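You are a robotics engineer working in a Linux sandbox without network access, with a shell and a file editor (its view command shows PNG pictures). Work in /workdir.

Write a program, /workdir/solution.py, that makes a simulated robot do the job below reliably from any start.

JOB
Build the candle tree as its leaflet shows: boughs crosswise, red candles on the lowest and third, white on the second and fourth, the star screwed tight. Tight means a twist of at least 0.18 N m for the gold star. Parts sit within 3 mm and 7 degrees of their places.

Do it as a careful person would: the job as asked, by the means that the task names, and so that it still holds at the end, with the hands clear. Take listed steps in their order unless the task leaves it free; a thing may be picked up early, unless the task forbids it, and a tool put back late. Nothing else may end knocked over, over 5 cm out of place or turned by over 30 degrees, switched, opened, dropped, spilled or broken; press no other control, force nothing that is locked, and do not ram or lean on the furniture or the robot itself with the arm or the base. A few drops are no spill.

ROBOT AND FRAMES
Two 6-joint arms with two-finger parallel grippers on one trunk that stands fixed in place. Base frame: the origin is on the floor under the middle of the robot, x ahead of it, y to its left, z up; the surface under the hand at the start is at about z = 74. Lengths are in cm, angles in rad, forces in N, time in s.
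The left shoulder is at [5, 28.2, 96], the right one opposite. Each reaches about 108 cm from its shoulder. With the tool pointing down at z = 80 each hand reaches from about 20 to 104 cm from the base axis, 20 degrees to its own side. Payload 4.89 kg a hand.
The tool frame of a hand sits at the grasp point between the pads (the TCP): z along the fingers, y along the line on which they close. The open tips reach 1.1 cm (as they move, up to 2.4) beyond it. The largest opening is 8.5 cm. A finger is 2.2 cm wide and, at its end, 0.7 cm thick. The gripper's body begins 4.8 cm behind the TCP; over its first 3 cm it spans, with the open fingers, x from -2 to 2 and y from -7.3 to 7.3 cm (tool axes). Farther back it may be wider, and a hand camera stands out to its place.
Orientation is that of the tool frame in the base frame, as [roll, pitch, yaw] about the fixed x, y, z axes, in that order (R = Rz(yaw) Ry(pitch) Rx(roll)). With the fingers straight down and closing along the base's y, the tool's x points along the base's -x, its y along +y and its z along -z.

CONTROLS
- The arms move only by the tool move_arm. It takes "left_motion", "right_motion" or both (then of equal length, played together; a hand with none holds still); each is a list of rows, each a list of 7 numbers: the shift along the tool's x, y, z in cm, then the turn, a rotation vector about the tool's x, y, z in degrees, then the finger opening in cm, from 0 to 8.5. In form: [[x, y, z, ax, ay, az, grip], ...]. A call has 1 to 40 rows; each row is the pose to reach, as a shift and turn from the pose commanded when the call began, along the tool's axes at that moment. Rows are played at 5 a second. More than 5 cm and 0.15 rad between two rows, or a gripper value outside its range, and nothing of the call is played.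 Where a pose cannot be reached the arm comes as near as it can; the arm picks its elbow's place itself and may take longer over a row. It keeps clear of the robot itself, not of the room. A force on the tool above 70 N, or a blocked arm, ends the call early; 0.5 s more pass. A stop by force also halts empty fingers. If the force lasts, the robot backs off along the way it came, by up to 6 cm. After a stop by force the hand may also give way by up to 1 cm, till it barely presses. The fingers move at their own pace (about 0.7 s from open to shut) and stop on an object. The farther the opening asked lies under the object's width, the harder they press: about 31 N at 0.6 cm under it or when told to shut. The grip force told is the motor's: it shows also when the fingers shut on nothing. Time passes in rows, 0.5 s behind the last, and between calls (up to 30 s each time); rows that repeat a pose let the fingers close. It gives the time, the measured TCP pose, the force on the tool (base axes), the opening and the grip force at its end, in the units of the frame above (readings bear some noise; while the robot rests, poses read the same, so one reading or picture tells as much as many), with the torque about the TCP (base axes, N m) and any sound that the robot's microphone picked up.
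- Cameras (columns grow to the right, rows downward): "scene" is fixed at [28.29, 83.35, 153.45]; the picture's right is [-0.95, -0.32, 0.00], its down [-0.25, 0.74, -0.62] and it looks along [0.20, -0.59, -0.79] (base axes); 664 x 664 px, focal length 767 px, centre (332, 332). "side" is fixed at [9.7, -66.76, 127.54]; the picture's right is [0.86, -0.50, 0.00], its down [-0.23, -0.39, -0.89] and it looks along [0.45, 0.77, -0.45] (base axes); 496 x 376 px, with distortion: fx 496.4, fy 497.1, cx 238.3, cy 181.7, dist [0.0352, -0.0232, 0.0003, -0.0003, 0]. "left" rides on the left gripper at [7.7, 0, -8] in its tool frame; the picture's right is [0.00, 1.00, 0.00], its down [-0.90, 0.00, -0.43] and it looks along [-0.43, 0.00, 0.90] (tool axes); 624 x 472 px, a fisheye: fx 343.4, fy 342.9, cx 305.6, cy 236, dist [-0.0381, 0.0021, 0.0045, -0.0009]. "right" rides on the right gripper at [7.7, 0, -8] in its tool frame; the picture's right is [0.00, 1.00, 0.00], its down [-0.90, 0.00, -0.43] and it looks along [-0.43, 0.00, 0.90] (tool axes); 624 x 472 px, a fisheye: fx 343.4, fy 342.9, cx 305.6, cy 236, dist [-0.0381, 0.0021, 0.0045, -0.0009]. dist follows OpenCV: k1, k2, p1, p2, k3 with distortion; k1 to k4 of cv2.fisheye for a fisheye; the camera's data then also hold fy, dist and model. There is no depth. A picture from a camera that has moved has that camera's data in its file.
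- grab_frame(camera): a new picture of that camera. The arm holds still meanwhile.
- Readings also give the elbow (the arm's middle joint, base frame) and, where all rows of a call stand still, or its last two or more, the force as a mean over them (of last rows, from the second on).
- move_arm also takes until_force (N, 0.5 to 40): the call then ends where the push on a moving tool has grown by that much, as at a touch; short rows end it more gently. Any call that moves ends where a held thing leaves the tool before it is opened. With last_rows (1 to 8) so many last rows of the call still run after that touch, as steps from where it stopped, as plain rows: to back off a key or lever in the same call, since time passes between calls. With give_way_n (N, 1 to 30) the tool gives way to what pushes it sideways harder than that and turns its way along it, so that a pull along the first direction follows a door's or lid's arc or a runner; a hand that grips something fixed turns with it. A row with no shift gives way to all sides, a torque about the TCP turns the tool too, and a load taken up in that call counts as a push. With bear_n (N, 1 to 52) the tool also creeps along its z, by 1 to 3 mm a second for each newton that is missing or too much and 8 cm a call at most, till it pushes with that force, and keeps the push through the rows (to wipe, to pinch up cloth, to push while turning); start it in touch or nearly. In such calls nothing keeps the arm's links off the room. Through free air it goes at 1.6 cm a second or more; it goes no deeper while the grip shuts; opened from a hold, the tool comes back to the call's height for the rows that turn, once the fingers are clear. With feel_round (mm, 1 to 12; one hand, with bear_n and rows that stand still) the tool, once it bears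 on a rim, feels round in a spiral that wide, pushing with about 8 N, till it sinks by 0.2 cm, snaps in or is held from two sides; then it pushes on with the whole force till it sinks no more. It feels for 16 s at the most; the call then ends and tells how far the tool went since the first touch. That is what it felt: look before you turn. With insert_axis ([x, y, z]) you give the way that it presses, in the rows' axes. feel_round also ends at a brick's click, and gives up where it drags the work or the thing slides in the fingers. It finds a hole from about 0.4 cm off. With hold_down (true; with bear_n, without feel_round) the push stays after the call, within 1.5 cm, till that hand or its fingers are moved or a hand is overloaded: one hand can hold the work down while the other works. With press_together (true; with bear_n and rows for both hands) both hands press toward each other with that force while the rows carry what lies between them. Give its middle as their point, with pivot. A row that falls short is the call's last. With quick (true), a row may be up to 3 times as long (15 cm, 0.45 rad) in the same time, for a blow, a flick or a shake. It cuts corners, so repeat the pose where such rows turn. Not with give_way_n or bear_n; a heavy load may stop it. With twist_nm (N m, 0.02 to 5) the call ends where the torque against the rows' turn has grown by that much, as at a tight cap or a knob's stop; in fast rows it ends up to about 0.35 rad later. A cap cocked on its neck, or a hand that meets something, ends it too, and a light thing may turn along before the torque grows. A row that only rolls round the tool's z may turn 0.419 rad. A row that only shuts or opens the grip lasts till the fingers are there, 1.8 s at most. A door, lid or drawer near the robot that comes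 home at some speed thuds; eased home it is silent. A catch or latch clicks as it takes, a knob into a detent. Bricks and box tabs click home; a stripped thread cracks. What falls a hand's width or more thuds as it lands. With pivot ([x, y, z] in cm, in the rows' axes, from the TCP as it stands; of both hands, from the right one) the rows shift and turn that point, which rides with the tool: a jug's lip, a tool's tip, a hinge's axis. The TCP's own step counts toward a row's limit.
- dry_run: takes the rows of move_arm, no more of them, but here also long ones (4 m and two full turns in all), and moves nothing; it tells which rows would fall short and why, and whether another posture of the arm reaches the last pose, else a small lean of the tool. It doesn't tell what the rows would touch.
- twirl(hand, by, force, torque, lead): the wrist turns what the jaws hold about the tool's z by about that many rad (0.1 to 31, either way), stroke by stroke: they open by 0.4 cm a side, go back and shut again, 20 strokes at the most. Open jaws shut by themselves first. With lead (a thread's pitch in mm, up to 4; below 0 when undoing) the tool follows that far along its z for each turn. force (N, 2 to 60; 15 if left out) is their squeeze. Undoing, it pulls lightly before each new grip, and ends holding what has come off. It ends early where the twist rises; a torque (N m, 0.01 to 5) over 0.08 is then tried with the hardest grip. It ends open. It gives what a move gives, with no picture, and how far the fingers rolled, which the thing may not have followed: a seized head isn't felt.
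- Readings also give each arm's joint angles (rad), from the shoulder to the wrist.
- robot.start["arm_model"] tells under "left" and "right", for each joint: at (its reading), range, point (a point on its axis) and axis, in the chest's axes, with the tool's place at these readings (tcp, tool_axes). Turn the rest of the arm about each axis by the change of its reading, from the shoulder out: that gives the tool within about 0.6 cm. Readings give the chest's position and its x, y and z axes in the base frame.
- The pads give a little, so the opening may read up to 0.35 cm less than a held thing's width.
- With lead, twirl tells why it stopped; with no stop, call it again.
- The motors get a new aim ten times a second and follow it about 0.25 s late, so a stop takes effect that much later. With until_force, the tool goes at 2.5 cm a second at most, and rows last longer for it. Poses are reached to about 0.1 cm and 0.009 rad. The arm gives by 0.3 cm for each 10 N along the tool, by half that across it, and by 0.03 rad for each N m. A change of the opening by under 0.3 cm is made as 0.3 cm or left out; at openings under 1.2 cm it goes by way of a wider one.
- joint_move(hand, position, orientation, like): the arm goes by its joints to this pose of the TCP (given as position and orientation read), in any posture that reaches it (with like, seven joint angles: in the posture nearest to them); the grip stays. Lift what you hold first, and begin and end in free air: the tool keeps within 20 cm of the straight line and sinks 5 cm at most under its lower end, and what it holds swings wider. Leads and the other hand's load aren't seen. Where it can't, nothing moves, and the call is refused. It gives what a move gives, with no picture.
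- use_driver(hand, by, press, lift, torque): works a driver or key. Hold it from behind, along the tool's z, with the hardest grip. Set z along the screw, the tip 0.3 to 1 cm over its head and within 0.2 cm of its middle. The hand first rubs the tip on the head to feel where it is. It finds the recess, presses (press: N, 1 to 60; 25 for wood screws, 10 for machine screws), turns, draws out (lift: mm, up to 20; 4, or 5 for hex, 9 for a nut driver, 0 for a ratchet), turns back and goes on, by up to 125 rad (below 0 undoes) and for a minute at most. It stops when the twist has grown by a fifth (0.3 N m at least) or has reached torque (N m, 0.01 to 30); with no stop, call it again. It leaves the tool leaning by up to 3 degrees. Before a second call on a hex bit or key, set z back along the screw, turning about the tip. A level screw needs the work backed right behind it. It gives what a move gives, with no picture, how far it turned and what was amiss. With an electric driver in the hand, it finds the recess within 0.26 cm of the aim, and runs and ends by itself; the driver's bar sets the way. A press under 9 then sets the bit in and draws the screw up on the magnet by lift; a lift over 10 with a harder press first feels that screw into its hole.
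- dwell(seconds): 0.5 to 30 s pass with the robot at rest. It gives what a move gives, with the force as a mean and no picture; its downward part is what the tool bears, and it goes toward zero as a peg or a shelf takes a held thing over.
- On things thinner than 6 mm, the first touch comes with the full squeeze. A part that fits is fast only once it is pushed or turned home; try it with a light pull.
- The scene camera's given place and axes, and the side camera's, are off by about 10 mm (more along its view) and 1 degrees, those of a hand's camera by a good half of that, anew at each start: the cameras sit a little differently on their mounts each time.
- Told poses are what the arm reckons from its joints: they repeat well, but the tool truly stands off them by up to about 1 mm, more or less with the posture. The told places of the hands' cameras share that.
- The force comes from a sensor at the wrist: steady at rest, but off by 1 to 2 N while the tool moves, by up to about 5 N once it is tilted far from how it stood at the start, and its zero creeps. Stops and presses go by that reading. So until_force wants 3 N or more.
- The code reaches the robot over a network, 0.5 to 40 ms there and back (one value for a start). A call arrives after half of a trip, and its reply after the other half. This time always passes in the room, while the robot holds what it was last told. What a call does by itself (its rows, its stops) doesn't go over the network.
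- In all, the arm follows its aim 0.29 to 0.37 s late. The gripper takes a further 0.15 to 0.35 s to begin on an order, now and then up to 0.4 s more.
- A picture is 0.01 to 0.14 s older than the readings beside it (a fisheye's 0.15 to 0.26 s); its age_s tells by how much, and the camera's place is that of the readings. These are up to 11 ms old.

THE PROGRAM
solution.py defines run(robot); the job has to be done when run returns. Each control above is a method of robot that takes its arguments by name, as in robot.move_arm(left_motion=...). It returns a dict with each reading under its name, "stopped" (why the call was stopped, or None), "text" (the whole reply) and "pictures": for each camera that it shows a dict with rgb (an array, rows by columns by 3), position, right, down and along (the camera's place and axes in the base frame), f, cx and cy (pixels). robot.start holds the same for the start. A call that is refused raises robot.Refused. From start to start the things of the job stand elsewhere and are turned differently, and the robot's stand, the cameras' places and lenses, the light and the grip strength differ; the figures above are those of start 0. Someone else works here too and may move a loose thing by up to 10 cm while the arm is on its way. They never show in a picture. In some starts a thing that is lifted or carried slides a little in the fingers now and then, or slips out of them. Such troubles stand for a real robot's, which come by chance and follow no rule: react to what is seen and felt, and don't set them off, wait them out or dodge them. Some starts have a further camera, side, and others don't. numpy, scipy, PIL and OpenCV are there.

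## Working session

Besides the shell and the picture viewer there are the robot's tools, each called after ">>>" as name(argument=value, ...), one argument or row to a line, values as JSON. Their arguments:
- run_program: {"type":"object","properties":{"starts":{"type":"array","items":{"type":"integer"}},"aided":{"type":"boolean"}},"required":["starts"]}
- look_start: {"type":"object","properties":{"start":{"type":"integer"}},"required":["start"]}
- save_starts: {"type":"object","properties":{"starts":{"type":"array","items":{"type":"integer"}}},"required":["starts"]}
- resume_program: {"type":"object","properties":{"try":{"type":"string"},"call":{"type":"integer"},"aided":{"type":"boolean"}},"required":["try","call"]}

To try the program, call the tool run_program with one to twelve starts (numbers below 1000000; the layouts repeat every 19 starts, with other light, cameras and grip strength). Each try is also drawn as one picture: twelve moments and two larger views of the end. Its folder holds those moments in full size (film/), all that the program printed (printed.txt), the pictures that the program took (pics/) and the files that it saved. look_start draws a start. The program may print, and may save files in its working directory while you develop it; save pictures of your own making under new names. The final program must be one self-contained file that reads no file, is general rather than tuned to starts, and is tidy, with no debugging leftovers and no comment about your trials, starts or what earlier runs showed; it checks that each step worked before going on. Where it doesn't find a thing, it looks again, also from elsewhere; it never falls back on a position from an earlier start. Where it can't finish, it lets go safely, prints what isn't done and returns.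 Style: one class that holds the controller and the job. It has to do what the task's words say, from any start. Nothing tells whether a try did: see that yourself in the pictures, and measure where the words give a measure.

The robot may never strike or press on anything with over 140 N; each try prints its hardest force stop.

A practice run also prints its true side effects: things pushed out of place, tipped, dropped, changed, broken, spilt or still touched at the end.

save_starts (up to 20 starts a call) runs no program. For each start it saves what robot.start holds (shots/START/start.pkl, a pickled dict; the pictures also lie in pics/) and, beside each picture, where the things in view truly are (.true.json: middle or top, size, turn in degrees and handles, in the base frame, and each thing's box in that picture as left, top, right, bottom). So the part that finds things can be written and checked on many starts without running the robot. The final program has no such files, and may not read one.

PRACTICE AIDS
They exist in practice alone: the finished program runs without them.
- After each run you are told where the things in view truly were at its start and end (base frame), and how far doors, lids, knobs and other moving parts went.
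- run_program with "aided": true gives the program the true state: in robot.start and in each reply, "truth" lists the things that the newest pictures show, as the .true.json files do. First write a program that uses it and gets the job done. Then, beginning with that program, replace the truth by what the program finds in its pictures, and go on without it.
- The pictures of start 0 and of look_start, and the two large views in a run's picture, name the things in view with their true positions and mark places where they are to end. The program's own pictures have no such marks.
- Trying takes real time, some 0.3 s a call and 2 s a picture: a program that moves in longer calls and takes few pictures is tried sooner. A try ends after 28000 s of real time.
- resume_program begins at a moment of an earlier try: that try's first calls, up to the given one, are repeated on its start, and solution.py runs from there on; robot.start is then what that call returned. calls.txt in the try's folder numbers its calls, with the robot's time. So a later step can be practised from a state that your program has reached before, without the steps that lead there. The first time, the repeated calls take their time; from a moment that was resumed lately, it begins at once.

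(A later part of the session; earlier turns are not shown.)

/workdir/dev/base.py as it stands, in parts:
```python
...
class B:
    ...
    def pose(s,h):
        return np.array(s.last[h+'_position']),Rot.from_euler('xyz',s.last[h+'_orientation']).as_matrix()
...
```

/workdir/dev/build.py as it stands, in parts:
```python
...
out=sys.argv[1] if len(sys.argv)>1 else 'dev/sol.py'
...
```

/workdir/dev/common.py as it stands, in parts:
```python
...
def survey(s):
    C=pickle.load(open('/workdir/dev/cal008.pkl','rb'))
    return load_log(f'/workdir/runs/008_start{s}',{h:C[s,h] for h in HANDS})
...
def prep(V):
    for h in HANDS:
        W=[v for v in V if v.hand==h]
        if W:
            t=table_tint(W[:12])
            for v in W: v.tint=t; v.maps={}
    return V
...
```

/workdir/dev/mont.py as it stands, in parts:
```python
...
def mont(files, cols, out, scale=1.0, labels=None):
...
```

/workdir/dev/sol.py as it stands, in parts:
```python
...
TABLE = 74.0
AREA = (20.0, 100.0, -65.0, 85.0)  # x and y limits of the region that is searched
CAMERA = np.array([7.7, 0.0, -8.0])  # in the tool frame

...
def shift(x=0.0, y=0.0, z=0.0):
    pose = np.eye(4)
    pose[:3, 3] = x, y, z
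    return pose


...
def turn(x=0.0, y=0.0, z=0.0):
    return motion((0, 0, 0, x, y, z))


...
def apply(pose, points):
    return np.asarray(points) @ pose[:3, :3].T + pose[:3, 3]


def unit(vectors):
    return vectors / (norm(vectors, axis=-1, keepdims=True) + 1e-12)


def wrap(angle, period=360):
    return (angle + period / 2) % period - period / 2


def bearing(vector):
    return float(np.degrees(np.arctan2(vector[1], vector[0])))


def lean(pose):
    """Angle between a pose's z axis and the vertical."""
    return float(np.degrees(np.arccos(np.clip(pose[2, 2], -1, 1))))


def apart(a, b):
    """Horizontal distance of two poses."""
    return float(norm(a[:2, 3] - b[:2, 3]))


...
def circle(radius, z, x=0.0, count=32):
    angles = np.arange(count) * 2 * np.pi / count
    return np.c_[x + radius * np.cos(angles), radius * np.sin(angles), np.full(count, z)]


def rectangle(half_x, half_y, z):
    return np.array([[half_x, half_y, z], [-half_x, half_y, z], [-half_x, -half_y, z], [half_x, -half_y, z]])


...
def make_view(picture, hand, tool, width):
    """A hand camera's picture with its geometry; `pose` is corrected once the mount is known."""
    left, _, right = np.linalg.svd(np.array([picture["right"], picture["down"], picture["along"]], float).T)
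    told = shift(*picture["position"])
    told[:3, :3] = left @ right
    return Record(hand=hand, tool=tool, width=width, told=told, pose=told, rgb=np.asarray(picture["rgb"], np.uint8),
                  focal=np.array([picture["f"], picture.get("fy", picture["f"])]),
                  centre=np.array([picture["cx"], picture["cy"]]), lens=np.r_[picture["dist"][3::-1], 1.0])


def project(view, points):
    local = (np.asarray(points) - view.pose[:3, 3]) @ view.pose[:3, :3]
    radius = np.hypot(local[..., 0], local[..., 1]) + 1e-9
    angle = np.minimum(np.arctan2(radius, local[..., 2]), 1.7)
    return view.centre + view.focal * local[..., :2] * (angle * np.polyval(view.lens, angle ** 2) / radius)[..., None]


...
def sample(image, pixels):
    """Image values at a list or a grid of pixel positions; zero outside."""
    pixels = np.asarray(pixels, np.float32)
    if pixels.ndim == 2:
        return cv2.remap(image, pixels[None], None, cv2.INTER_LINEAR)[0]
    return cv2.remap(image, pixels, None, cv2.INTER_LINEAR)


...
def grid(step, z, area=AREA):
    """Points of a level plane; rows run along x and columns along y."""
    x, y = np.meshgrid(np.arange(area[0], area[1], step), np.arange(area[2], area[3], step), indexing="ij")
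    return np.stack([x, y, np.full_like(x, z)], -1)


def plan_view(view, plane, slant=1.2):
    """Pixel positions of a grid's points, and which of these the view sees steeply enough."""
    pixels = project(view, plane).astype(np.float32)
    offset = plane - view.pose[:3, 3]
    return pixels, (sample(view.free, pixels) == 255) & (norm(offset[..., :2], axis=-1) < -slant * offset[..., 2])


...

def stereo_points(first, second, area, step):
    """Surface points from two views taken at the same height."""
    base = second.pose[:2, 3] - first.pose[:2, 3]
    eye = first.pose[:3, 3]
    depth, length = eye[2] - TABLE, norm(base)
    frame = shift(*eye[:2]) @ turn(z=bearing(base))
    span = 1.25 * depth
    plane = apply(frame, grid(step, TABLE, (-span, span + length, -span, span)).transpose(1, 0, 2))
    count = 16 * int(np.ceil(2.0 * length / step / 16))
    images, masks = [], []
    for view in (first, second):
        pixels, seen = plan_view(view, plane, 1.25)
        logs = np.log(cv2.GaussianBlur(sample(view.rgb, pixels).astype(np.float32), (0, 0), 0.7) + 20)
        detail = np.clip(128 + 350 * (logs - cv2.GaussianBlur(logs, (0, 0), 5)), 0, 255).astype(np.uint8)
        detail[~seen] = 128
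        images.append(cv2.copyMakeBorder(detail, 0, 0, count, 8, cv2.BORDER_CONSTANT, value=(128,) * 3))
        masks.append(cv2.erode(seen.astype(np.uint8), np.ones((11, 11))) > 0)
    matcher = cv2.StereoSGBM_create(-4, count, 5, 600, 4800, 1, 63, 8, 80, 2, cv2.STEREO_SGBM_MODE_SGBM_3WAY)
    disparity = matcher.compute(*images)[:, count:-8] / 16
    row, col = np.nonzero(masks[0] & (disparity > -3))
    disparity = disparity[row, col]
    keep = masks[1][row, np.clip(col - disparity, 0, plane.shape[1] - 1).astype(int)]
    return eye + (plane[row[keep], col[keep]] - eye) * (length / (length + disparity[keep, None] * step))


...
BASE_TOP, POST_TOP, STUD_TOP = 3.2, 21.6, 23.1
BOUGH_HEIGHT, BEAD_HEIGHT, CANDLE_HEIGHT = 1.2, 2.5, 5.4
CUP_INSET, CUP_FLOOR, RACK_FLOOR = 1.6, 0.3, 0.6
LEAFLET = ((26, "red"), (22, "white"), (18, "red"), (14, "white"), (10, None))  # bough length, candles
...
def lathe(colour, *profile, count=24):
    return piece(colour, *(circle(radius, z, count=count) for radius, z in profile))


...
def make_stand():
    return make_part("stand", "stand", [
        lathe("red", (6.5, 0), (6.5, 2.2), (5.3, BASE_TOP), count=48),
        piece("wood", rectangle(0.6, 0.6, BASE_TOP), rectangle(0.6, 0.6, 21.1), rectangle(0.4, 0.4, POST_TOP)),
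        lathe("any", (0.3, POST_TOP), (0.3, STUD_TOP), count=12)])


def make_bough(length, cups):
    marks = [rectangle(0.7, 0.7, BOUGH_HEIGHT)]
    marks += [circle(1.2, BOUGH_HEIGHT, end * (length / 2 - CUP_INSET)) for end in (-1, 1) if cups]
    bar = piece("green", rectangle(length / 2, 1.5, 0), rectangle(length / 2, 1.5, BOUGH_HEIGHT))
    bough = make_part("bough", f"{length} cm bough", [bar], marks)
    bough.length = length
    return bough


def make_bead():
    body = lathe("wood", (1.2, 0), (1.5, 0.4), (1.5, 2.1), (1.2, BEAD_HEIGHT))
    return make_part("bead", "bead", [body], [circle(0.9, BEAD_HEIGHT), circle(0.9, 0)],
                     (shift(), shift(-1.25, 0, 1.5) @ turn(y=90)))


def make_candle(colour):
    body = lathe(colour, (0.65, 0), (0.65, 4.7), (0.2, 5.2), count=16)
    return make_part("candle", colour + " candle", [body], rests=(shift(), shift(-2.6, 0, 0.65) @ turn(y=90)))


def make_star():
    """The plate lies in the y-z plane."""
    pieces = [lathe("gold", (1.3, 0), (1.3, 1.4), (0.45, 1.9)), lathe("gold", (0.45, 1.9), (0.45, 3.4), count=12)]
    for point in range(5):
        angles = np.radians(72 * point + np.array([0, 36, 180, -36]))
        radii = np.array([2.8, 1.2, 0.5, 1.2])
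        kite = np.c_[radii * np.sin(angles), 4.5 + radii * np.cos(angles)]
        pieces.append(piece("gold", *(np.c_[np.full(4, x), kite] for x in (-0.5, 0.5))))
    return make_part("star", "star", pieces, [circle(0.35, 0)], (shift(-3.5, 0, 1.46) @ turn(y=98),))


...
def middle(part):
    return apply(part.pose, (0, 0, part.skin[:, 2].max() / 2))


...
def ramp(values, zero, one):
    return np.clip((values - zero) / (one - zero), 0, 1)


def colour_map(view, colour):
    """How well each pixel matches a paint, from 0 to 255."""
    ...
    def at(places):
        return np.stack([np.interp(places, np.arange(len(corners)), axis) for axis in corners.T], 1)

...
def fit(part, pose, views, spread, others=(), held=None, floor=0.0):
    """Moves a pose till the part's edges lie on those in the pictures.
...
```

View /workdir/dev/m1.png

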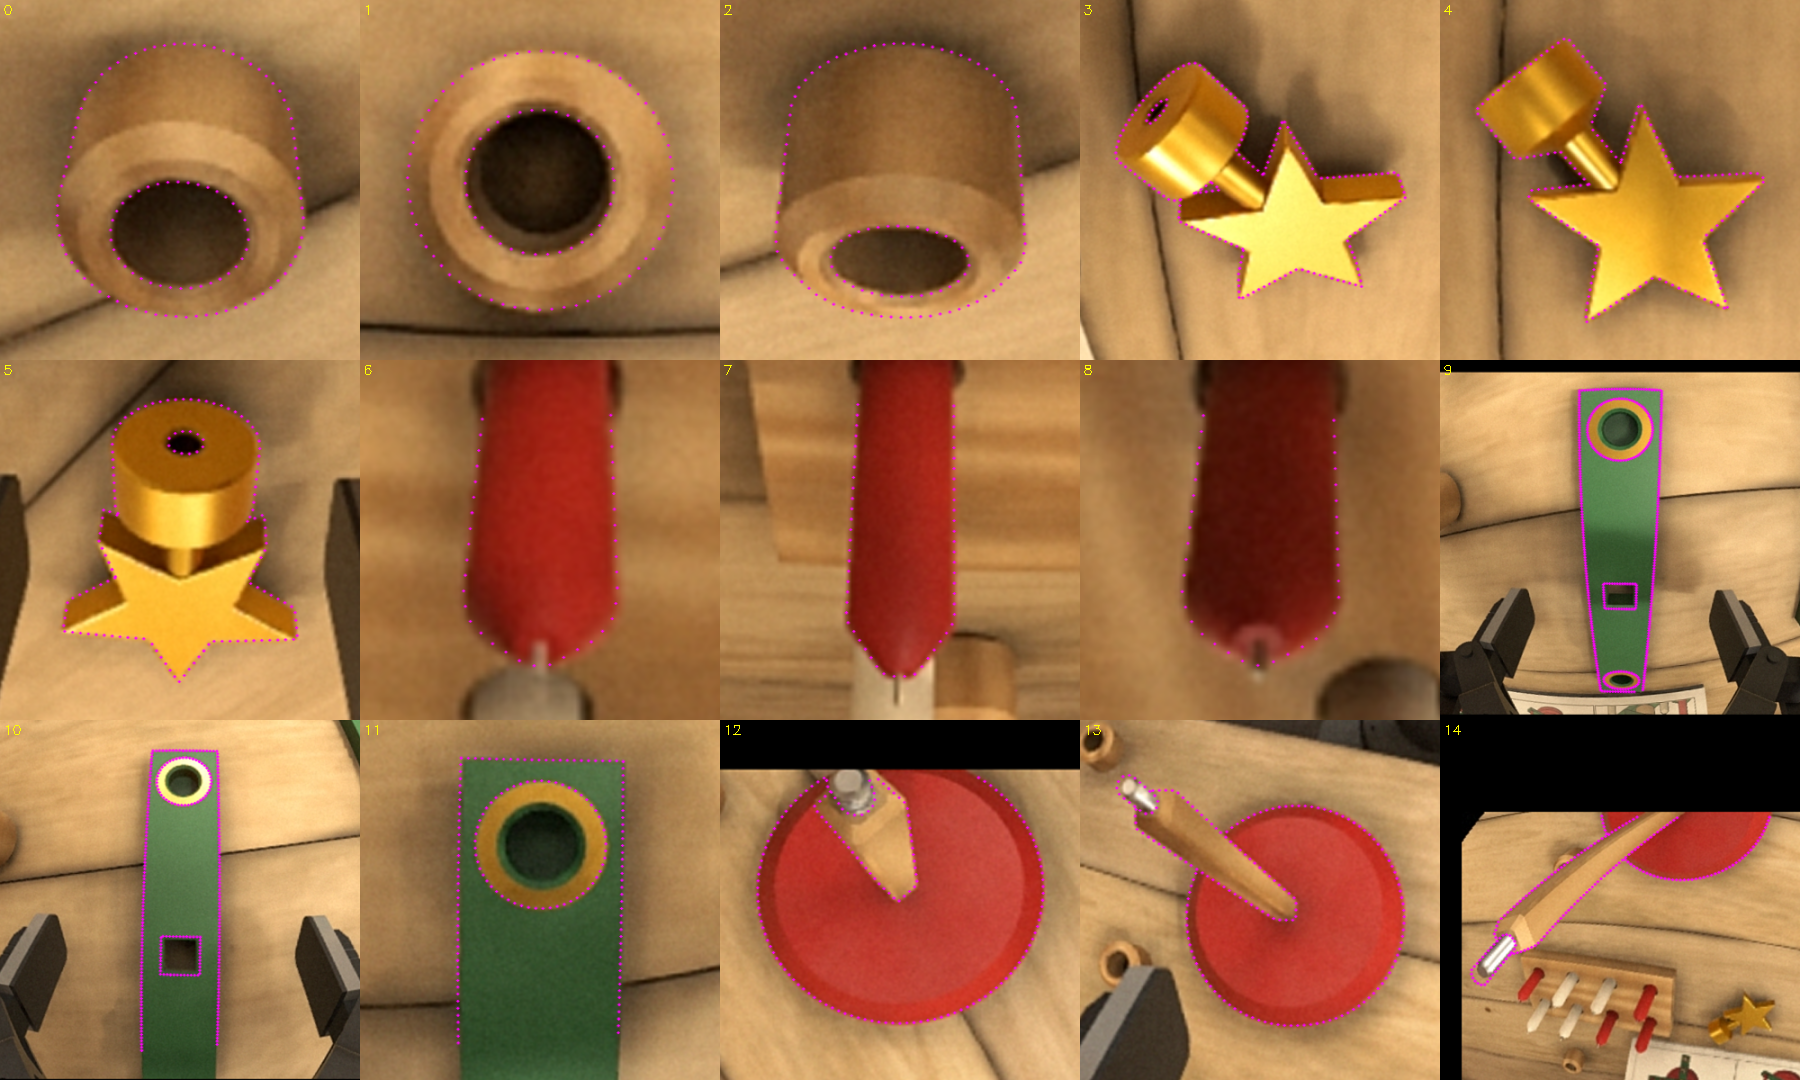

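```bash
cd /workdir && python - <<'E'
s=open('src/3_parts.py').read()
s=s.replace('(6.5, 0), (6.5, 2.2), (5.3, BASE_TOP)','(6.47, 0), (6.47, 2.2), (5.3, BASE_TOP)').replace('rectangle(0.6, 0.6, BASE_TOP), rectangle(0.6, 0.6, 21.1)','rectangle(0.59, 0.59, BASE_TOP), rectangle(0.59, 0.59, 21.1)')
s=s.replace('rectangle(0.7, 0.7, BOUGH','rectangle(0.75, 0.75, BOUGH').replace('(1.2, 0), (1.5, 0.4), (1.5, 2.1), (1.2, BEAD_HEIGHT)','(1.25, 0), (1.5, 0.28), (1.5, 2.22), (1.25, BEAD_HEIGHT)').replace('[circle(0.9, BEAD_HEIGHT), circle(0.9, 0)]','[circle(0.83, 2.43), circle(0.83, 0.07)]')
s=s.replace('(0.65, 4.7), (0.2, 5.2)','(0.65, 4.65), (0.22, 5.3)').replace('(1.3, 0), (1.3, 1.4), (0.45, 1.9)), lathe("gold", (0.45, 1.9), (0.45, 3.4)','(1.35, 0), (1.35, 1.4), (0.5, 1.9)), lathe("gold", (0.44, 1.9), (0.44, 3.4)').replace('4.5 + radii','4.53 + radii').replace('[circle(0.35, 0)], (shift(-3.5, 0, 1.46) @ turn(y=98),)','[circle(0.33, 0)], (shift(-3.5, 0, 1.35) @ turn(y=96.7), shift())')
open('src/3_parts.py','w').write(s)
s=open('src/4_fit.py').read()
s+='''

def disc(radius):
    return cv2.getStructuringElement(cv2.MORPH_ELLIPSE, (2 * int(round(radius / CELL)) + 1,) * 2)


def cells(points):
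    """Rows and columns of points in a plan map."""
    index = np.round((np.asarray(points)[..., :2] - (AREA[0], AREA[2])) / CELL).astype(int)
    return np.clip(index[..., 0], 0, PLAN[0] - 1), np.clip(index[..., 1], 0, PLAN[1] - 1)


def top_map(parts):
    """Plan map of the parts' heights above the table; -1 where there is none."""
    tops = np.full(PLAN, -1, np.float32)
    for part in parts:
        points = apply(part.pose, part.skin)
        np.maximum.at(tops, cells(points), points[:, 2] - TABLE)
    return tops


def evidence(views, heights):
    """Plan maps of each paint, from the agreement of the views, and the map of what things lie on."""
    heights = cv2.medianBlur(np.maximum(heights, 0), 5)
    ground = cv2.morphologyEx(heights, cv2.MORPH_OPEN, disc(2.75))
    maps = {colour: np.zeros(PLAN, np.float32) for colour in ("green", "red", "white", "gold", "wood")}
    for level, colours in ((0.9, maps), (4.0, ("red", "white")), (np.maximum(heights - 0.5, 0), maps)):
        surface = grid(CELL, TABLE)
        surface[..., 2] += level
        total, sums = np.full(PLAN, 0.05), dict.fromkeys(colours, 0.0)
        for view in views:
            pixels, seen = plan_view(view, surface)
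            weight = seen * unit(surface - view.pose[:3, 3])[..., 2] ** 4
            total += weight
            for colour in colours:
                sums[colour] += weight * sample(colour_map(view, colour), pixels) / 255
        for colour in colours:
            maps[colour] = np.maximum(maps[colour], sums[colour] / total * (total > 0.8) * (ground < 5), dtype=np.float32)
    maps["wood"] *= ramp(heights - ground, 0.9, 1.8) * ramp(heights - ground, 4.6, 3.8)
    return maps, ground


def candidates(part, rest, plan, count):
    """Poses at which the outline of a resting part best fits a plan map of its paint."""
    points = apply(rest, part.skin)[:, :2]
    half = int((norm(points, axis=1).max() + 1.5) / CELL)
    shape = np.zeros((2 * half + 1,) * 2, np.float32)
    shape[tuple((np.round(points / CELL).astype(int) + half).T)] = 1
    border = cv2.dilate(shape, disc(1.25)) - cv2.dilate(shape, disc(0.5))
    template = shape / shape.sum() - 0.7 * border / border.sum()
    period = 360 if lean(rest) > 45 else 180 if part.kind in ("bough", "star") else 1
    best, best_yaw = np.zeros(PLAN, np.float32), np.zeros(PLAN)
    for yaw in range(0, period, 3 if part.kind == "bough" else 12):
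        turned = cv2.warpAffine(template, cv2.getRotationMatrix2D((half, half), yaw, 1), template.shape)
        match = cv2.filter2D(plan, -1, turned, borderType=cv2.BORDER_CONSTANT)
        best_yaw[match > best] = yaw
        best = np.maximum(best, match)
    poses = []
    while len(poses) < count and best.max() > 0.25:
        row, col = np.unravel_index(best.argmax(), PLAN)
        poses.append(shift(AREA[0] + row * CELL, AREA[2] + col * CELL, TABLE) @ turn(z=best_yaw[row, col]))
        cv2.circle(best, (int(col), int(row)), int(2.8 / CELL), 0, -1)
    return poses


def nearest_views(views, point, count):
    seeing = [view for view in views if sample(view.free, project(view, [point]))[0] == 255]
    return sorted(seeing, key=lambda view: norm(view.pose[:3, 3] - point))[:count]


def believable(part, result):
    marked = part.kind == "bough" or (part.kind == "bead" and lean(result.pose) < 45)
    return result.score > 0.45 and (result.marks > 0.5 or not marked)


def measure_loose(part, pose, views, others):
    """Fits a loose part. One that lies flat, or stands upright, is taken to do so exactly."""
    floor = pose[2, 3] + 1.5 if part.kind == "candle" and lean(pose) < 45 else 0
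    free = fit(part, pose, views, (0.7, 0.7, 0.7, 6, 6, 6), others, floor=floor)
    for foot in (0, RACK_FLOOR) if part.kind == "candle" else (0,):
        if lean(free.pose) < 12 and abs(free.pose[2, 3] - TABLE - foot) < (0.3 if floor else 0.5):
            level = shift(*middle(Record(pose=free.pose, skin=part.skin))[:2], TABLE + foot) @ turn(z=bearing(free.pose[:, 0]))
            flat = fit(part, level, views, (0.5, 0.5, 0.005, 0.01, 0.01, 4), others, floor=floor)
            if flat.score > free.score - 0.07:
                return flat
    return free


def detect(wanted, known, views, heights):
    """Gives a pose to each of the wanted parts that the views show, apart from the known parts."""
    maps, ground = evidence(views, heights)
    known = list(known)
    for name in dict.fromkeys(part.name for part in wanted):
        missing = [part for part in wanted if part.name == name]
        model = missing[0]
        for rest in model.rests:
            if not missing:
                break
            taken = cv2.dilate(top_map(known), disc(0.5)) > 0
            results = []
            for spot in candidates(model, rest, maps[model.colour] * ~taken, len(missing) + 3):
                row, col = cells(spot[:3, 3])
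                lifts = [RACK_FLOOR * (model.kind == "candle" and lean(rest) < 45)]
                lifts += [ground[row, col] - 0.3] * int(ground[row, col] > 1.2 and lean(rest) > 45)
                yaws = (range(0, 90, 15) if model.kind == "stand" else (0,) if lean(rest) < 45 else
                        range(0, 180, 20) if model.kind == "bead" else (0, 180))
                near = nearest_views(views, spot[:3, 3] + (0, 0, 2), 5)
                others = [part for part in known if apart(part.pose, spot) < 20]
                fits = [measure_loose(model, shift(z=lift) @ spot @ turn(z=yaw) @ rest, near, others)
                        for lift in lifts for yaw in yaws]
                DBG(name, lean(rest), spot, fits)
                results += [result for result in fits if believable(model, result)]
            for result in sorted(results, key=lambda result: -result.score):
                centre = middle(Record(pose=result.pose, skin=model.skin))
                if missing and all(norm(centre - middle(part)) > 2.5 for part in known):
                    missing[0].pose = result.pose
                    known.append(missing.pop(0))
'''
open('src/4_fit.py','w').write(s)
s=open('src/1_geometry.py').read()
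s=s.replace('CAMERA = ','CELL = 0.25  # of plan maps\nPLAN = (int((AREA[1] - AREA[0]) / CELL), int((AREA[3] - AREA[2]) / CELL))\nCAMERA = ').replace('told=told, pose=told, rgb=np.asarray(picture["rgb"], np.uint8),\n                  focal','told=told, pose=told, maps={},\n                  rgb=np.asarray(picture["rgb"], np.uint8),\n                  focal')
open('src/1_geometry.py','w').write(s)
s=open('src/2_survey.py').read()
s=s[:s.index('def stereo_points')]+'''def stereo_points(first, second):
    """Surface points from two views taken at the same height."""
    eye, base = first.pose[:3, 3], second.pose[:2, 3] - first.pose[:2, 3]
    depth, length = eye[2] - TABLE, norm(base)
    step, frame = depth / 280, shift(*eye[:2]) @ turn(z=bearing(base))
    rough = grid(2.0, TABLE, (-2 * depth, 2 * depth, -2 * depth, 2 * depth))
    a, b = (rough[plan_view(view, apply(frame, rough))[1]] for view in (first, second))
    limits = (b[:, 0].min(), a[:, 0].max(), max(a[:, 1].min(), b[:, 1].min()), min(a[:, 1].max(), b[:, 1].max()))
    if limits[1] - limits[0] < 8 or limits[3] - limits[2] < 8:
        return np.zeros((0, 3))
    plane = apply(frame, grid(step, TABLE, limits).transpose(1, 0, 2))
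    count = 16 * int(np.ceil(2.0 * length / step / 16))
    images, masks = [], []
    for view in (first, second):
        pixels, seen = plan_view(view, plane)
        logs = np.log(cv2.GaussianBlur(sample(view.rgb, pixels).astype(np.float32), (0, 0), 0.7) + 20)
        detail = np.clip(128 + 350 * (logs - cv2.GaussianBlur(logs, (0, 0), 5)), 0, 255).astype(np.uint8)
        detail[~seen] = 128
        images.append(cv2.copyMakeBorder(detail, 0, 0, count, 8, cv2.BORDER_CONSTANT, value=(128,) * 3))
        masks.append(cv2.erode(seen.astype(np.uint8), np.ones((11, 11))) > 0)
    matcher = cv2.StereoSGBM_create(-4, count, 5, 600, 4800, 1, 63, 8, 80, 2, cv2.STEREO_SGBM_MODE_SGBM_3WAY)
    disparity = matcher.compute(*images)[:, count:-8] / 16
    row, col = np.nonzero(masks[0] & (disparity > -3))
    disparity = disparity[row, col]
    keep = (col > disparity) & masks[1][row, np.clip(col - disparity, 0, plane.shape[1] - 1).astype(int)]
    return eye + (plane[row[keep], col[keep]] - eye) * (length / (length + disparity[keep, None] * step))


def relief(views):
    """Plan map of the height above the table where three pairs of views agree on it; -1 elsewhere."""
    size = (PLAN[0] // 2, PLAN[1] // 2, 62)
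    votes, hits = np.zeros(size, np.uint8), np.zeros(size, bool)
    for first, second in itertools.combinations(views, 2):
        if 0.12 < apart(first.pose, second.pose) / (first.pose[2, 3] - TABLE) < 0.42:
            index = np.round((stereo_points(first, second) - (AREA[0], AREA[2], TABLE)) / (2 * CELL)).astype(int)
            index = index[((index >= 0) & (index < size)).all(1)]
            solid = np.bincount(np.ravel_multi_index(index.T, size), minlength=votes.size).reshape(size) >= 3
            hits |= solid
            votes += ndimage.maximum_filter(solid, (1, 1, 3))
    solid = hits & (votes >= 3)
    heights = np.where(solid.any(2), (size[2] - 1 - solid[..., ::-1].argmax(2)) * 2 * CELL, -1)
    return heights.repeat(2, 0).repeat(2, 1).astype(np.float32)
'''
open('src/2_survey.py','w').write(s)
E
cat > dev/t7.py <<'E'
from common import *
import sol
def DBG(name,l,spot,fits):
    b=max(fits,key=lambda f:f.score); out.append(f"{name[:6]}{'L' if l>45 else ''}({spot[0,3]:.0f},{spot[1,3]:.0f}) {b.score:.2f}/{b.marks:.2f}")
sol.DBG=DBG
ims=[]
for s in map(int,sys.argv[1:]):
    V=prep(survey(s)); t=time.time(); out=[]
    H=relief(V); t1=time.time()
    parts=[make_stand()]+[make_bough(l,c) for l,c in LEAFLET]+[make_star()]+[make_candle(c) for c in ('red','white') for _ in range(4)]+[make_bead() for _ in range(5)]
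    detect(parts,[],V,H); print(s,t1-t,time.time()-t1); print('; '.join(out))
    T=V[-1].truth; o=[]
    for p in parts:
        if p.pose is None: o.append(p.name+' MISSING'); continue
        c=middle(p); b=min(T,key=lambda t:norm(t['centre']-c))
        o.append(f"{p.name[:6]} {(c-b['centre']).round(2)} {wrap(bearing(p.pose[:,0])-b['yaw'],90) if p.kind in('stand','bough') else 0:.1f} l{lean(p.pose):.0f}" if norm(c-b['centre'])<2 else f"{p.name[:6]} ? l{lean(p.pose):.0f}")
    print('; '.join(o))
    M,g=evidence(V,H); ims.append(np.uint8(np.clip(sum(M[c][...,None]*np.array(k) for c,k in dict(green=(0,255,0),red=(0,0,255),white=(255,255,255),gold=(0,255,255),wood=(255,100,0)).items()),0,255)))
mont(ims,2,'dev/m1.png',1.3)
E
python dev/t7.py 4 9 11 15 16 18
```

```text
4 7.656020402908325 24.59499478340149
stand(56,18) 0.94/0.00; stand(54,20) 0.92/0.00; stand(53,18) 0.94/0.00; stand(55,15) 0.94/0.00; 26 cm (65,55) 0.86/0.95; 26 cm (62,56) 0.86/0.95; 26 cm (68,55) 0.76/0.89; 26 cm (44,63) 0.62/0.42; 22 cm (44,63) 0.88/0.94; 22 cm (41,63) 0.88/0.94; 22 cm (46,64) 0.70/0.81; 22 cm (57,35) 0.72/0.48; 18 cm (57,36) 0.92/0.99; 18 cm (56,34) 0.91/0.99; 18 cm (58,39) 0.95/0.97; 18 cm (65,40) 0.56/0.39; 14 cm (64,41) 0.90/0.98; 14 cm (39,42) 0.43/0.19; 14 cm (42,42) 0.43/0.19; 14 cm (65,38) 0.90/0.98; 10 cm (40,42) 0.87/0.93; 10 cm (42,42) 0.87/0.93; 10 cm (37,42) 0.87/0.93; 10 cm (34,42) 0.42/0.19; starL(38,-3) 0.85/0.89; starL(42,-34) 0.28/0.26; starL(46,-26) 0.36/0.52; starL(35,-2) 0.85/0.87; red ca(50,-7) 1.00/0.00; red ca(55,6) 0.98/0.00; red ca(58,0) 0.99/0.00; red ca(59,4) 1.00/0.00; red ca(70,24) 0.40/0.00; red ca(85,34) 0.21/0.00; red ca(72,11) 0.47/0.00; white (52,-2) 0.81/0.00; white (90,-11) 0.08/0.00; white (54,-8) 0.86/0.00; white (56,-4) 0.83/0.00; white (53,2)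 0.79/0.00; white (83,-42) 0.10/0.00; white (90,-20) 0.11/0.00; bead(59,-15) 0.87/1.00; bead(39,30) 0.82/1.00; bead(39,5) 0.89/1.00; bead(49,35) 0.82/1.00; bead(49,-25) 0.44/0.44; bead(60,2) 0.35/0.20; bead(71,23) 0.59/0.67; bead(70,43) 0.41/0.52
stand [-0.03  0.05  0.05] -3.4 l0; 26 cm  [-0.07  0.02  0.  ] 0.0 l0; 22 cm  [-0.08 -0.09 -0.  ] 0.6 l0; 18 cm  [-0.07 -0.05 -0.  ] -0.2 l0; 14 cm  [-0.04  0.   -0.  ] -0.3 l0; 10 cm  ? l0; star ? l95; red ca [ 0.04  0.01 -0.05] 0.0 l0; red ca [-0.02 -0.05 -0.05] 0.0 l0; red ca [-0.04 -0.01 -0.05] 0.0 l0; red ca [ 0.03 -0.01 -0.05] 0.0 l0; white  [-0.08  0.06 -0.05] 0.0 l0; white  [-0.08  0.06 -0.05] 0.0 l0; white  [-0.1   0.08 -0.05] 0.0 l0; white  [-0.02  0.07 -0.05] 0.0 l0; bead [-0.03  0.07  0.05] 0.0 l0; bead [-0.09  0.08  0.05] 0.0 l0; bead [-0.06  0.02  0.05] 0.0 l0; bead ? l0; bead ? l4
9 7.191704273223877 25.771773099899292
stand(61,23) 0.92/0.00; stand(58,23) 0.92/0.00; stand(60,26) 0.92/0.00; stand(60,20) 0.92/0.00; 26 cm (56,45) 0.91/0.99; 26 cm (58,45) 0.91/0.99; 26 cm (52,45) 0.91/0.97; 26 cm (63,56) 0.64/0.48; 22 cm (63,56) 0.92/0.99; 22 cm (60,56) 0.92/0.99; 22 cm (66,56) 0.92/0.99; 22 cm (50,37) 0.62/0.28; 18 cm (49,37) 0.94/0.99; 18 cm (46,38) 0.94/0.99; 18 cm (52,36) 0.94/0.99; 18 cm (56,50) 0.54/0.40; 14 cm (57,50) 0.89/1.00; 14 cm (42,23) 0.47/0.36; 14 cm (41,20) 0.44/0.20; 14 cm (60,50) 0.57/0.42; 10 cm (42,22) 0.96/0.93; 10 cm (42,25) 0.96/0.93; 10 cm (41,20) 0.96/0.93; 10 cm (43,28) 0.38/0.31; starL(82,-23) 0.79/1.00; starL(82,-26) 0.78/0.92; starL(52,-37) 0.32/0.80; starL(48,-44) 0.31/0.34; red ca(53,-15) 0.99/0.00; red ca(61,-9) 0.99/0.00; red ca(59,-3) 0.96/0.00; red ca(63,-5) 0.97/0.00; red ca(75,14) 0.61/0.00; red ca(75,1) 0.67/0.00; red ca(87,8) 0.18/0.00; white (59,-13) 0.90/0.00; white (57,-17) 0.83/0.00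; white (57,-7) 0.78/0.00; white (55,-11) 0.81/0.00; white (29,84) 0.19/0.00; white (91,28) 0.46/0.00; white (90,-0) 0.27/0.00; bead(44,2) 0.87/1.00; bead(39,-8) 0.84/1.00; bead(49,13) 0.78/1.00; bead(52,-27) 0.83/0.99; bead(64,11) 0.84/1.00; bead(74,13) 0.46/0.71; bead(75,2) 0.34/0.56; bead(74,37) 0.43/0.72
stand [-0.07  0.    0.05] 4.0 l0; 26 cm  [-0.06 -0.07 -0.  ] -0.2 l0; 22 cm  [-0.08 -0.1  -0.  ] 0.1 l0; 18 cm  [-0.   -0.02 -0.  ] -0.5 l0; 14 cm  [ 0.   -0.06 -0.  ] 0.0 l0; 10 cm  ? l0; star ? l98; red ca [ 0.05  0.05 -0.05] 0.0 l0; red ca [ 0.03 -0.03 -0.05] 0.0 l0; red ca [-0.01 -0.02 -0.05] 0.0 l0; red ca [-0.02  0.01 -0.05] 0.0 l0; white  [-0.02  0.14 -0.05] 0.0 l0; white  [ 0.03  0.11 -0.05] 0.0 l0; white  [-0.08  0.08 -0.05] 0.0 l0; white  [-0.    0.1  -0.05] 0.0 l0; bead [-0.03  0.09  0.05] 0.0 l0; bead ? l0; bead ? l0; bead [-0.04  0.03  0.05] 0.0 l0; bead [-0.05  0.07  0.05] 0.0 l0
11 7.329497575759888 26.148857831954956
stand(64,12) 0.90/0.00; stand(61,11) 0.90/0.00; stand(62,14) 0.90/0.00; stand(66,12) 0.91/0.00; 26 cm (61,50) 0.91/0.99; 26 cm (58,50) 0.85/0.88; 26 cm (64,50) 0.91/0.99; 26 cm (58,61) 0.67/0.55; 22 cm (58,61) 0.90/0.96; 22 cm (54,61) 0.90/0.95; 22 cm (60,61) 0.91/0.95; 22 cm (54,44) 0.62/0.46; 18 cm (55,44) 0.92/0.99; 18 cm (58,44) 0.92/0.99; 18 cm (52,44) 0.91/0.97; 18 cm (49,56) 0.51/0.44; 14 cm (50,56) 0.85/0.98; 14 cm (58,32) 0.47/0.28; 14 cm (58,29) 0.48/0.31; 14 cm (48,56) 0.85/0.98; 10 cm (58,31) 0.95/0.91; 10 cm (58,34) 0.95/0.91; 10 cm (58,28) 0.96/0.94; 10 cm (58,36) 0.40/0.38; starL(64,-24) 0.84/0.57; starL(48,-40) 0.37/0.00; starL(52,-31) 0.38/0.44; starL(62,-22) 0.84/0.56; red ca(63,-13) 0.99/0.00; red ca(68,1) 0.99/0.00; red ca(68,-4) 0.98/0.00; red ca(63,1) 0.99/0.00; red ca(74,19) 0.58/0.00; red ca(75,6) 0.48/0.00; red ca(83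,39) 0.17/0.00; white (68,-12) 0.86/0.00; white (68,-8) 0.87/0.00; white (63,-8) 0.86/0.00; white (28,84) 0.20/0.00; white (63,-4) 0.89/0.00; white (74,-52) 0.31/0.00; white (21,58) 0.19/0.00; bead(52,-3) 0.78/1.00; bead(52,26) 0.77/1.00; bead(46,22) 0.83/1.00; bead(41,10) 0.83/1.00; bead(74,0) 0.23/0.08; bead(74,7) 0.38/0.72; bead(75,37) 0.36/0.35; bead(74,20) 0.51/0.63
stand [0.06 0.02 0.05] 2.2 l0; 26 cm  [0.07 0.03 0.  ] 0.2 l0; 22 cm  [0.02 0.06 0.  ] 0.3 l0; 18 cm  [0.07 0.01 0.  ] -0.2 l0; 14 cm  [0.02 0.03 0.  ] -0.4 l0; 10 cm  ? l0; star ? l97; red ca [ 0.1   0.02 -0.05] 0.0 l0; red ca [ 0.08  0.   -0.05] 0.0 l0; red ca [ 0.11  0.03 -0.05] 0.0 l0; red ca [ 0.12  0.03 -0.05] 0.0 l0; white  [ 0.05  0.1  -0.05] 0.0 l0; white  [ 0.1   0.06 -0.05] 0.0 l0; white  [ 0.08  0.12 -0.05] 0.0 l0; white  [ 0.08  0.09 -0.05] 0.0 l0; bead ? l0; bead [0.07 0.06 0.05] 0.0 l0; bead [0.   0.08 0.05] 0.0 l0; bead [-0.01  0.04  0.05] 0.0 l0; bead ? l9
15 7.484615325927734 27.231215476989746
stand(35,35) 0.94/0.00; stand(35,32) 0.94/0.00; stand(38,35) 0.94/0.00; stand(35,38) 0.94/0.00; 26 cm (42,54) 0.89/0.99; 26 cm (44,54) 0.89/0.99; 26 cm (39,54) 0.89/0.99; 26 cm (44,67) 0.65/0.47; 22 cm (44,67) 0.90/0.91; 22 cm (41,68) 0.90/0.91; 22 cm (47,67) 0.90/0.91; 22 cm (44,47) 0.59/0.36; 18 cm (46,47) 0.89/0.99; 18 cm (43,47) 0.89/0.99; 18 cm (49,47) 0.89/0.99; 18 cm (41,60) 0.53/0.44; 14 cm (42,60) 0.90/0.98; 14 cm (48,36) 0.47/0.30; 14 cm (50,39) 0.43/0.02; 14 cm (39,60) 0.52/0.36; 10 cm (49,38) 0.94/0.91; 10 cm (48,35) 0.94/0.93; 10 cm (50,40) 0.94/0.91; 10 cm (46,32) 0.37/0.28; starL(54,-20) 0.84/0.91; starL(37,-34) 0.34/0.57; starL(57,-19) 0.84/0.92; starL(41,-26) 0.38/0.54; red ca(40,1) 1.00/0.00; red ca(49,6) 0.98/0.00; red ca(48,12) 0.99/0.00; red ca(52,10) 0.95/0.00; red ca(63,21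) 0.44/0.00; red ca(64,8) 0.53/0.00; red ca(83,13) 0.27/0.00; white (24,-42) 0.19/0.00; white (46,9) 0.83/0.00; white (44,-1) 0.81/0.00; white (86,-38) 0.06/0.00; white (38,63) 0.19/0.00; white (46,2) 0.77/0.00; white (81,-48) 0.37/0.00; white L(24,-40) 0.35/0.00; white L(66,-57) 0.22/0.00; white L(25,-38) 0.54/0.00; white L(30,84) 0.29/0.00; bead(32,-12) 0.82/1.00; bead(64,-9) 0.84/1.00; bead(40,20) 0.76/1.00; bead(44,-8) 0.81/1.00; bead(39,-12) 0.81/1.00; bead(44,6) 0.25/0.14; bead(65,1) 0.22/0.31; bead(64,45) 0.28/0.41
stand [-0.05  0.07  0.05] -6.9 l0; 26 cm  [0.04 0.05 0.  ] 0.3 l0; 22 cm  [-0.06  0.01  0.  ] -0.2 l0; 18 cm  [ 0.02  0.07 -0.  ] 0.1 l0; 14 cm  [-0.01  0.01 -0.  ] -0.1 l0; 10 cm  ? l0; star ? l95; red ca [ 0.02  0.09 -0.05] 0.0 l0; red ca [ 0.02  0.07 -0.05] 0.0 l0; red ca [-0.01  0.08 -0.05] 0.0 l0; red ca [ 0.    0.04 -0.05] 0.0 l0; white  [ 0.01  0.07 -0.05] 0.0 l0; white  [ 0.06  0.14 -0.05] 0.0 l0; white  [ 0.07  0.08 -0.05] 0.0 l0; white  ? l91; bead ? l0; bead [0.04 0.12 0.05] 0.0 l0; bead [0.07 0.09 0.05] 0.0 l0; bead [0.08 0.12 0.05] 0.0 l0; bead ? l0
16 6.780905246734619 24.08392024040222
stand(54,10) 0.96/0.00; stand(53,13) 0.96/0.00; stand(53,8) 0.96/0.00; stand(51,11) 0.96/0.00; 26 cm (56,38) 0.91/0.99; 26 cm (54,38) 0.91/0.99; 26 cm (59,38) 0.94/0.98; 26 cm (44,46) 0.70/0.52; 22 cm (42,46) 0.94/0.99; 22 cm (40,46) 0.94/0.99; 22 cm (46,46) 0.94/0.99; 22 cm (64,23) 0.65/0.42; 18 cm (64,22) 0.95/0.99; 18 cm (64,25) 0.95/0.99; 18 cm (64,19) 0.88/0.77; 18 cm (42,10) 0.58/0.54; 14 cm (42,12) 0.92/1.00; 14 cm (42,29) 0.49/0.32; 14 cm (45,30) 0.45/0.16; 14 cm (42,9) 0.91/1.00; 10 cm (44,30) 0.95/0.92; 10 cm (46,31) 0.95/0.92; 10 cm (42,28) 0.96/0.93; 10 cm (49,32) 0.39/0.27; starL(36,-25) 0.87/0.00; starL(42,-56) 0.40/0.52; starL(42,-59) 0.38/0.00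; starL(34,-26) 0.87/0.00; red ca(57,-31) 0.95/0.00; red ca(54,-17) 0.98/0.00; red ca(50,-19) 0.99/0.00; red ca(56,-21) 0.98/0.00; red ca(70,4) 0.36/0.00; red ca(70,-7) 0.56/0.00; red ca(72,-10) 0.52/0.00; white (58,-25) 0.89/0.00; white (54,-27) 0.91/0.00; white (61,-29) 0.95/0.00; white (52,-23) 0.88/0.00; white (28,84) 0.07/0.00; white (58,-48) 0.39/0.00; white (42,-52) 0.21/0.00; bead(44,-33) 0.83/1.00; bead(34,5) 0.78/1.00; bead(41,-4) 0.81/1.00; bead(52,-1) 0.91/1.00; bead(62,-27) 0.26/0.21; bead(75,-21) 0.78/1.00; bead(70,14) 0.62/0.70; bead(70,22) 0.40/0.43
stand [-0.07  0.02  0.05] -7.6 l0; 26 cm  [-0.08  0.04 -0.  ] 0.2 l0; 22 cm  [-0.06  0.06 -0.  ] -0.0 l0; 18 cm  [-0.07 -0.   -0.  ] 0.4 l0; 14 cm  [-0.06  0.05 -0.  ] -0.0 l0; 10 cm  ? l0; star ? l96; red ca [-0.01  0.03 -0.05] 0.0 l0; red ca [-0.06  0.02 -0.05] 0.0 l0; red ca [ 0.02 -0.02 -0.05] 0.0 l0; red ca [-0.03  0.03 -0.05] 0.0 l0; white  [-0.03  0.09 -0.05] 0.0 l0; white  [-0.05  0.12 -0.05] 0.0 l0; white  [-0.04  0.1  -0.05] 0.0 l0; white  [-0.02  0.02 -0.05] 0.0 l0; bead [-0.01  0.04  0.05] 0.0 l0; bead [-0.06  0.1   0.05] 0.0 l0; bead ? l0; bead [-0.17  0.05  0.05] 0.0 l0; bead ? l0
18 6.661063194274902 25.006101608276367
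stand(53,9) 0.92/0.00; stand(52,12) 0.94/0.00; stand(50,9) 0.92/0.00; stand(52,6) 0.92/0.00; 26 cm (62,31) 0.95/0.97; 26 cm (62,34) 0.95/0.95; 26 cm (62,28) 0.95/0.95; 26 cm (40,52) 0.74/0.47; 22 cm (42,52) 0.95/0.99; 22 cm (39,52) 0.95/0.99; 22 cm (45,52) 0.95/0.99; 22 cm (37,2) 0.61/0.42; 18 cm (37,2) 0.94/0.99; 18 cm (36,5) 0.94/0.99; 18 cm (38,-0) 0.94/0.99; 18 cm (48,40) 0.59/0.38; 14 cm (46,40) 0.94/0.98; 14 cm (42,28) 0.48/0.32; 14 cm (40,30) 0.45/0.22; 14 cm (49,40) 0.94/0.98; 10 cm (41,28) 0.96/0.92; 10 cm (43,27) 0.96/0.92; 10 cm (39,30) 0.96/0.92; 10 cm (46,26) 0.36/0.29; starL(35,-14) 0.69/0.75; starL(43,-50) 0.28/0.00; starL(37,-12) 0.69/0.72; starL(46,-42) 0.25/0.33; red ca(59,-22) 0.99/0.00; red ca(62,-8) 0.94/0.00; red ca(62,-13) 0.96/0.00; red ca(58,-9) 1.00/0.00; red ca(70,10) 0.36/0.00; red ca(71,-3) 0.46/0.00; red ca(86,-5) 0.18/0.00; white (63,-22) 0.93/0.00; white (63,-17) 0.82/0.00; white (58,-13) 0.85/0.00; white (58,-18) 0.67/0.00; white (27,84) 0.03/0.00; white (23,79) 0.00/0.00; white (46,-38) 0.20/0.00; bead(51,-4) 0.80/0.98; bead(36,-27) 0.74/1.00; bead(44,-20) 0.75/0.98; bead(54,22) 0.84/0.98; bead(54,-29) 0.84/1.00; bead(48,-40) 0.44/0.57; bead(64,-19) 0.19/0.03; bead(45,-41) 0.38/0.35
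stand [-0.08 -0.03  0.05] 3.7 l0; 26 cm  [-0.03  0.   -0.  ] 0.2 l0; 22 cm  [-0.03 -0.04 -0.  ] 0.5 l0; 18 cm  [-0.03 -0.08 -0.  ] -0.3 l0; 14 cm  [ 0.   -0.03 -0.  ] -0.5 l0; 10 cm  ? l0; star ? l96; red ca [-0.1  -0.11 -0.05] 0.0 l0; red ca [-0.13 -0.11 -0.05] 0.0 l0; red ca [-0.06 -0.12 -0.05] 0.0 l0; red ca [-0.12 -0.15 -0.05] 0.0 l0; white  [-0.26 -0.1  -0.05] 0.0 l0; white  [-0.17 -0.04 -0.05] 0.0 l0; white  [-0.16 -0.05 -0.05] 0.0 l0; white  [-0.14 -0.07 -0.05] 0.0 l0; bead ? l0; bead [-0.11 -0.1   0.05] 0.0 l0; bead [-0.11 -0.06  0.05] 0.0 l0; bead [-0.16 -0.04  0.05] 0.0 l0; bead ? l0
```

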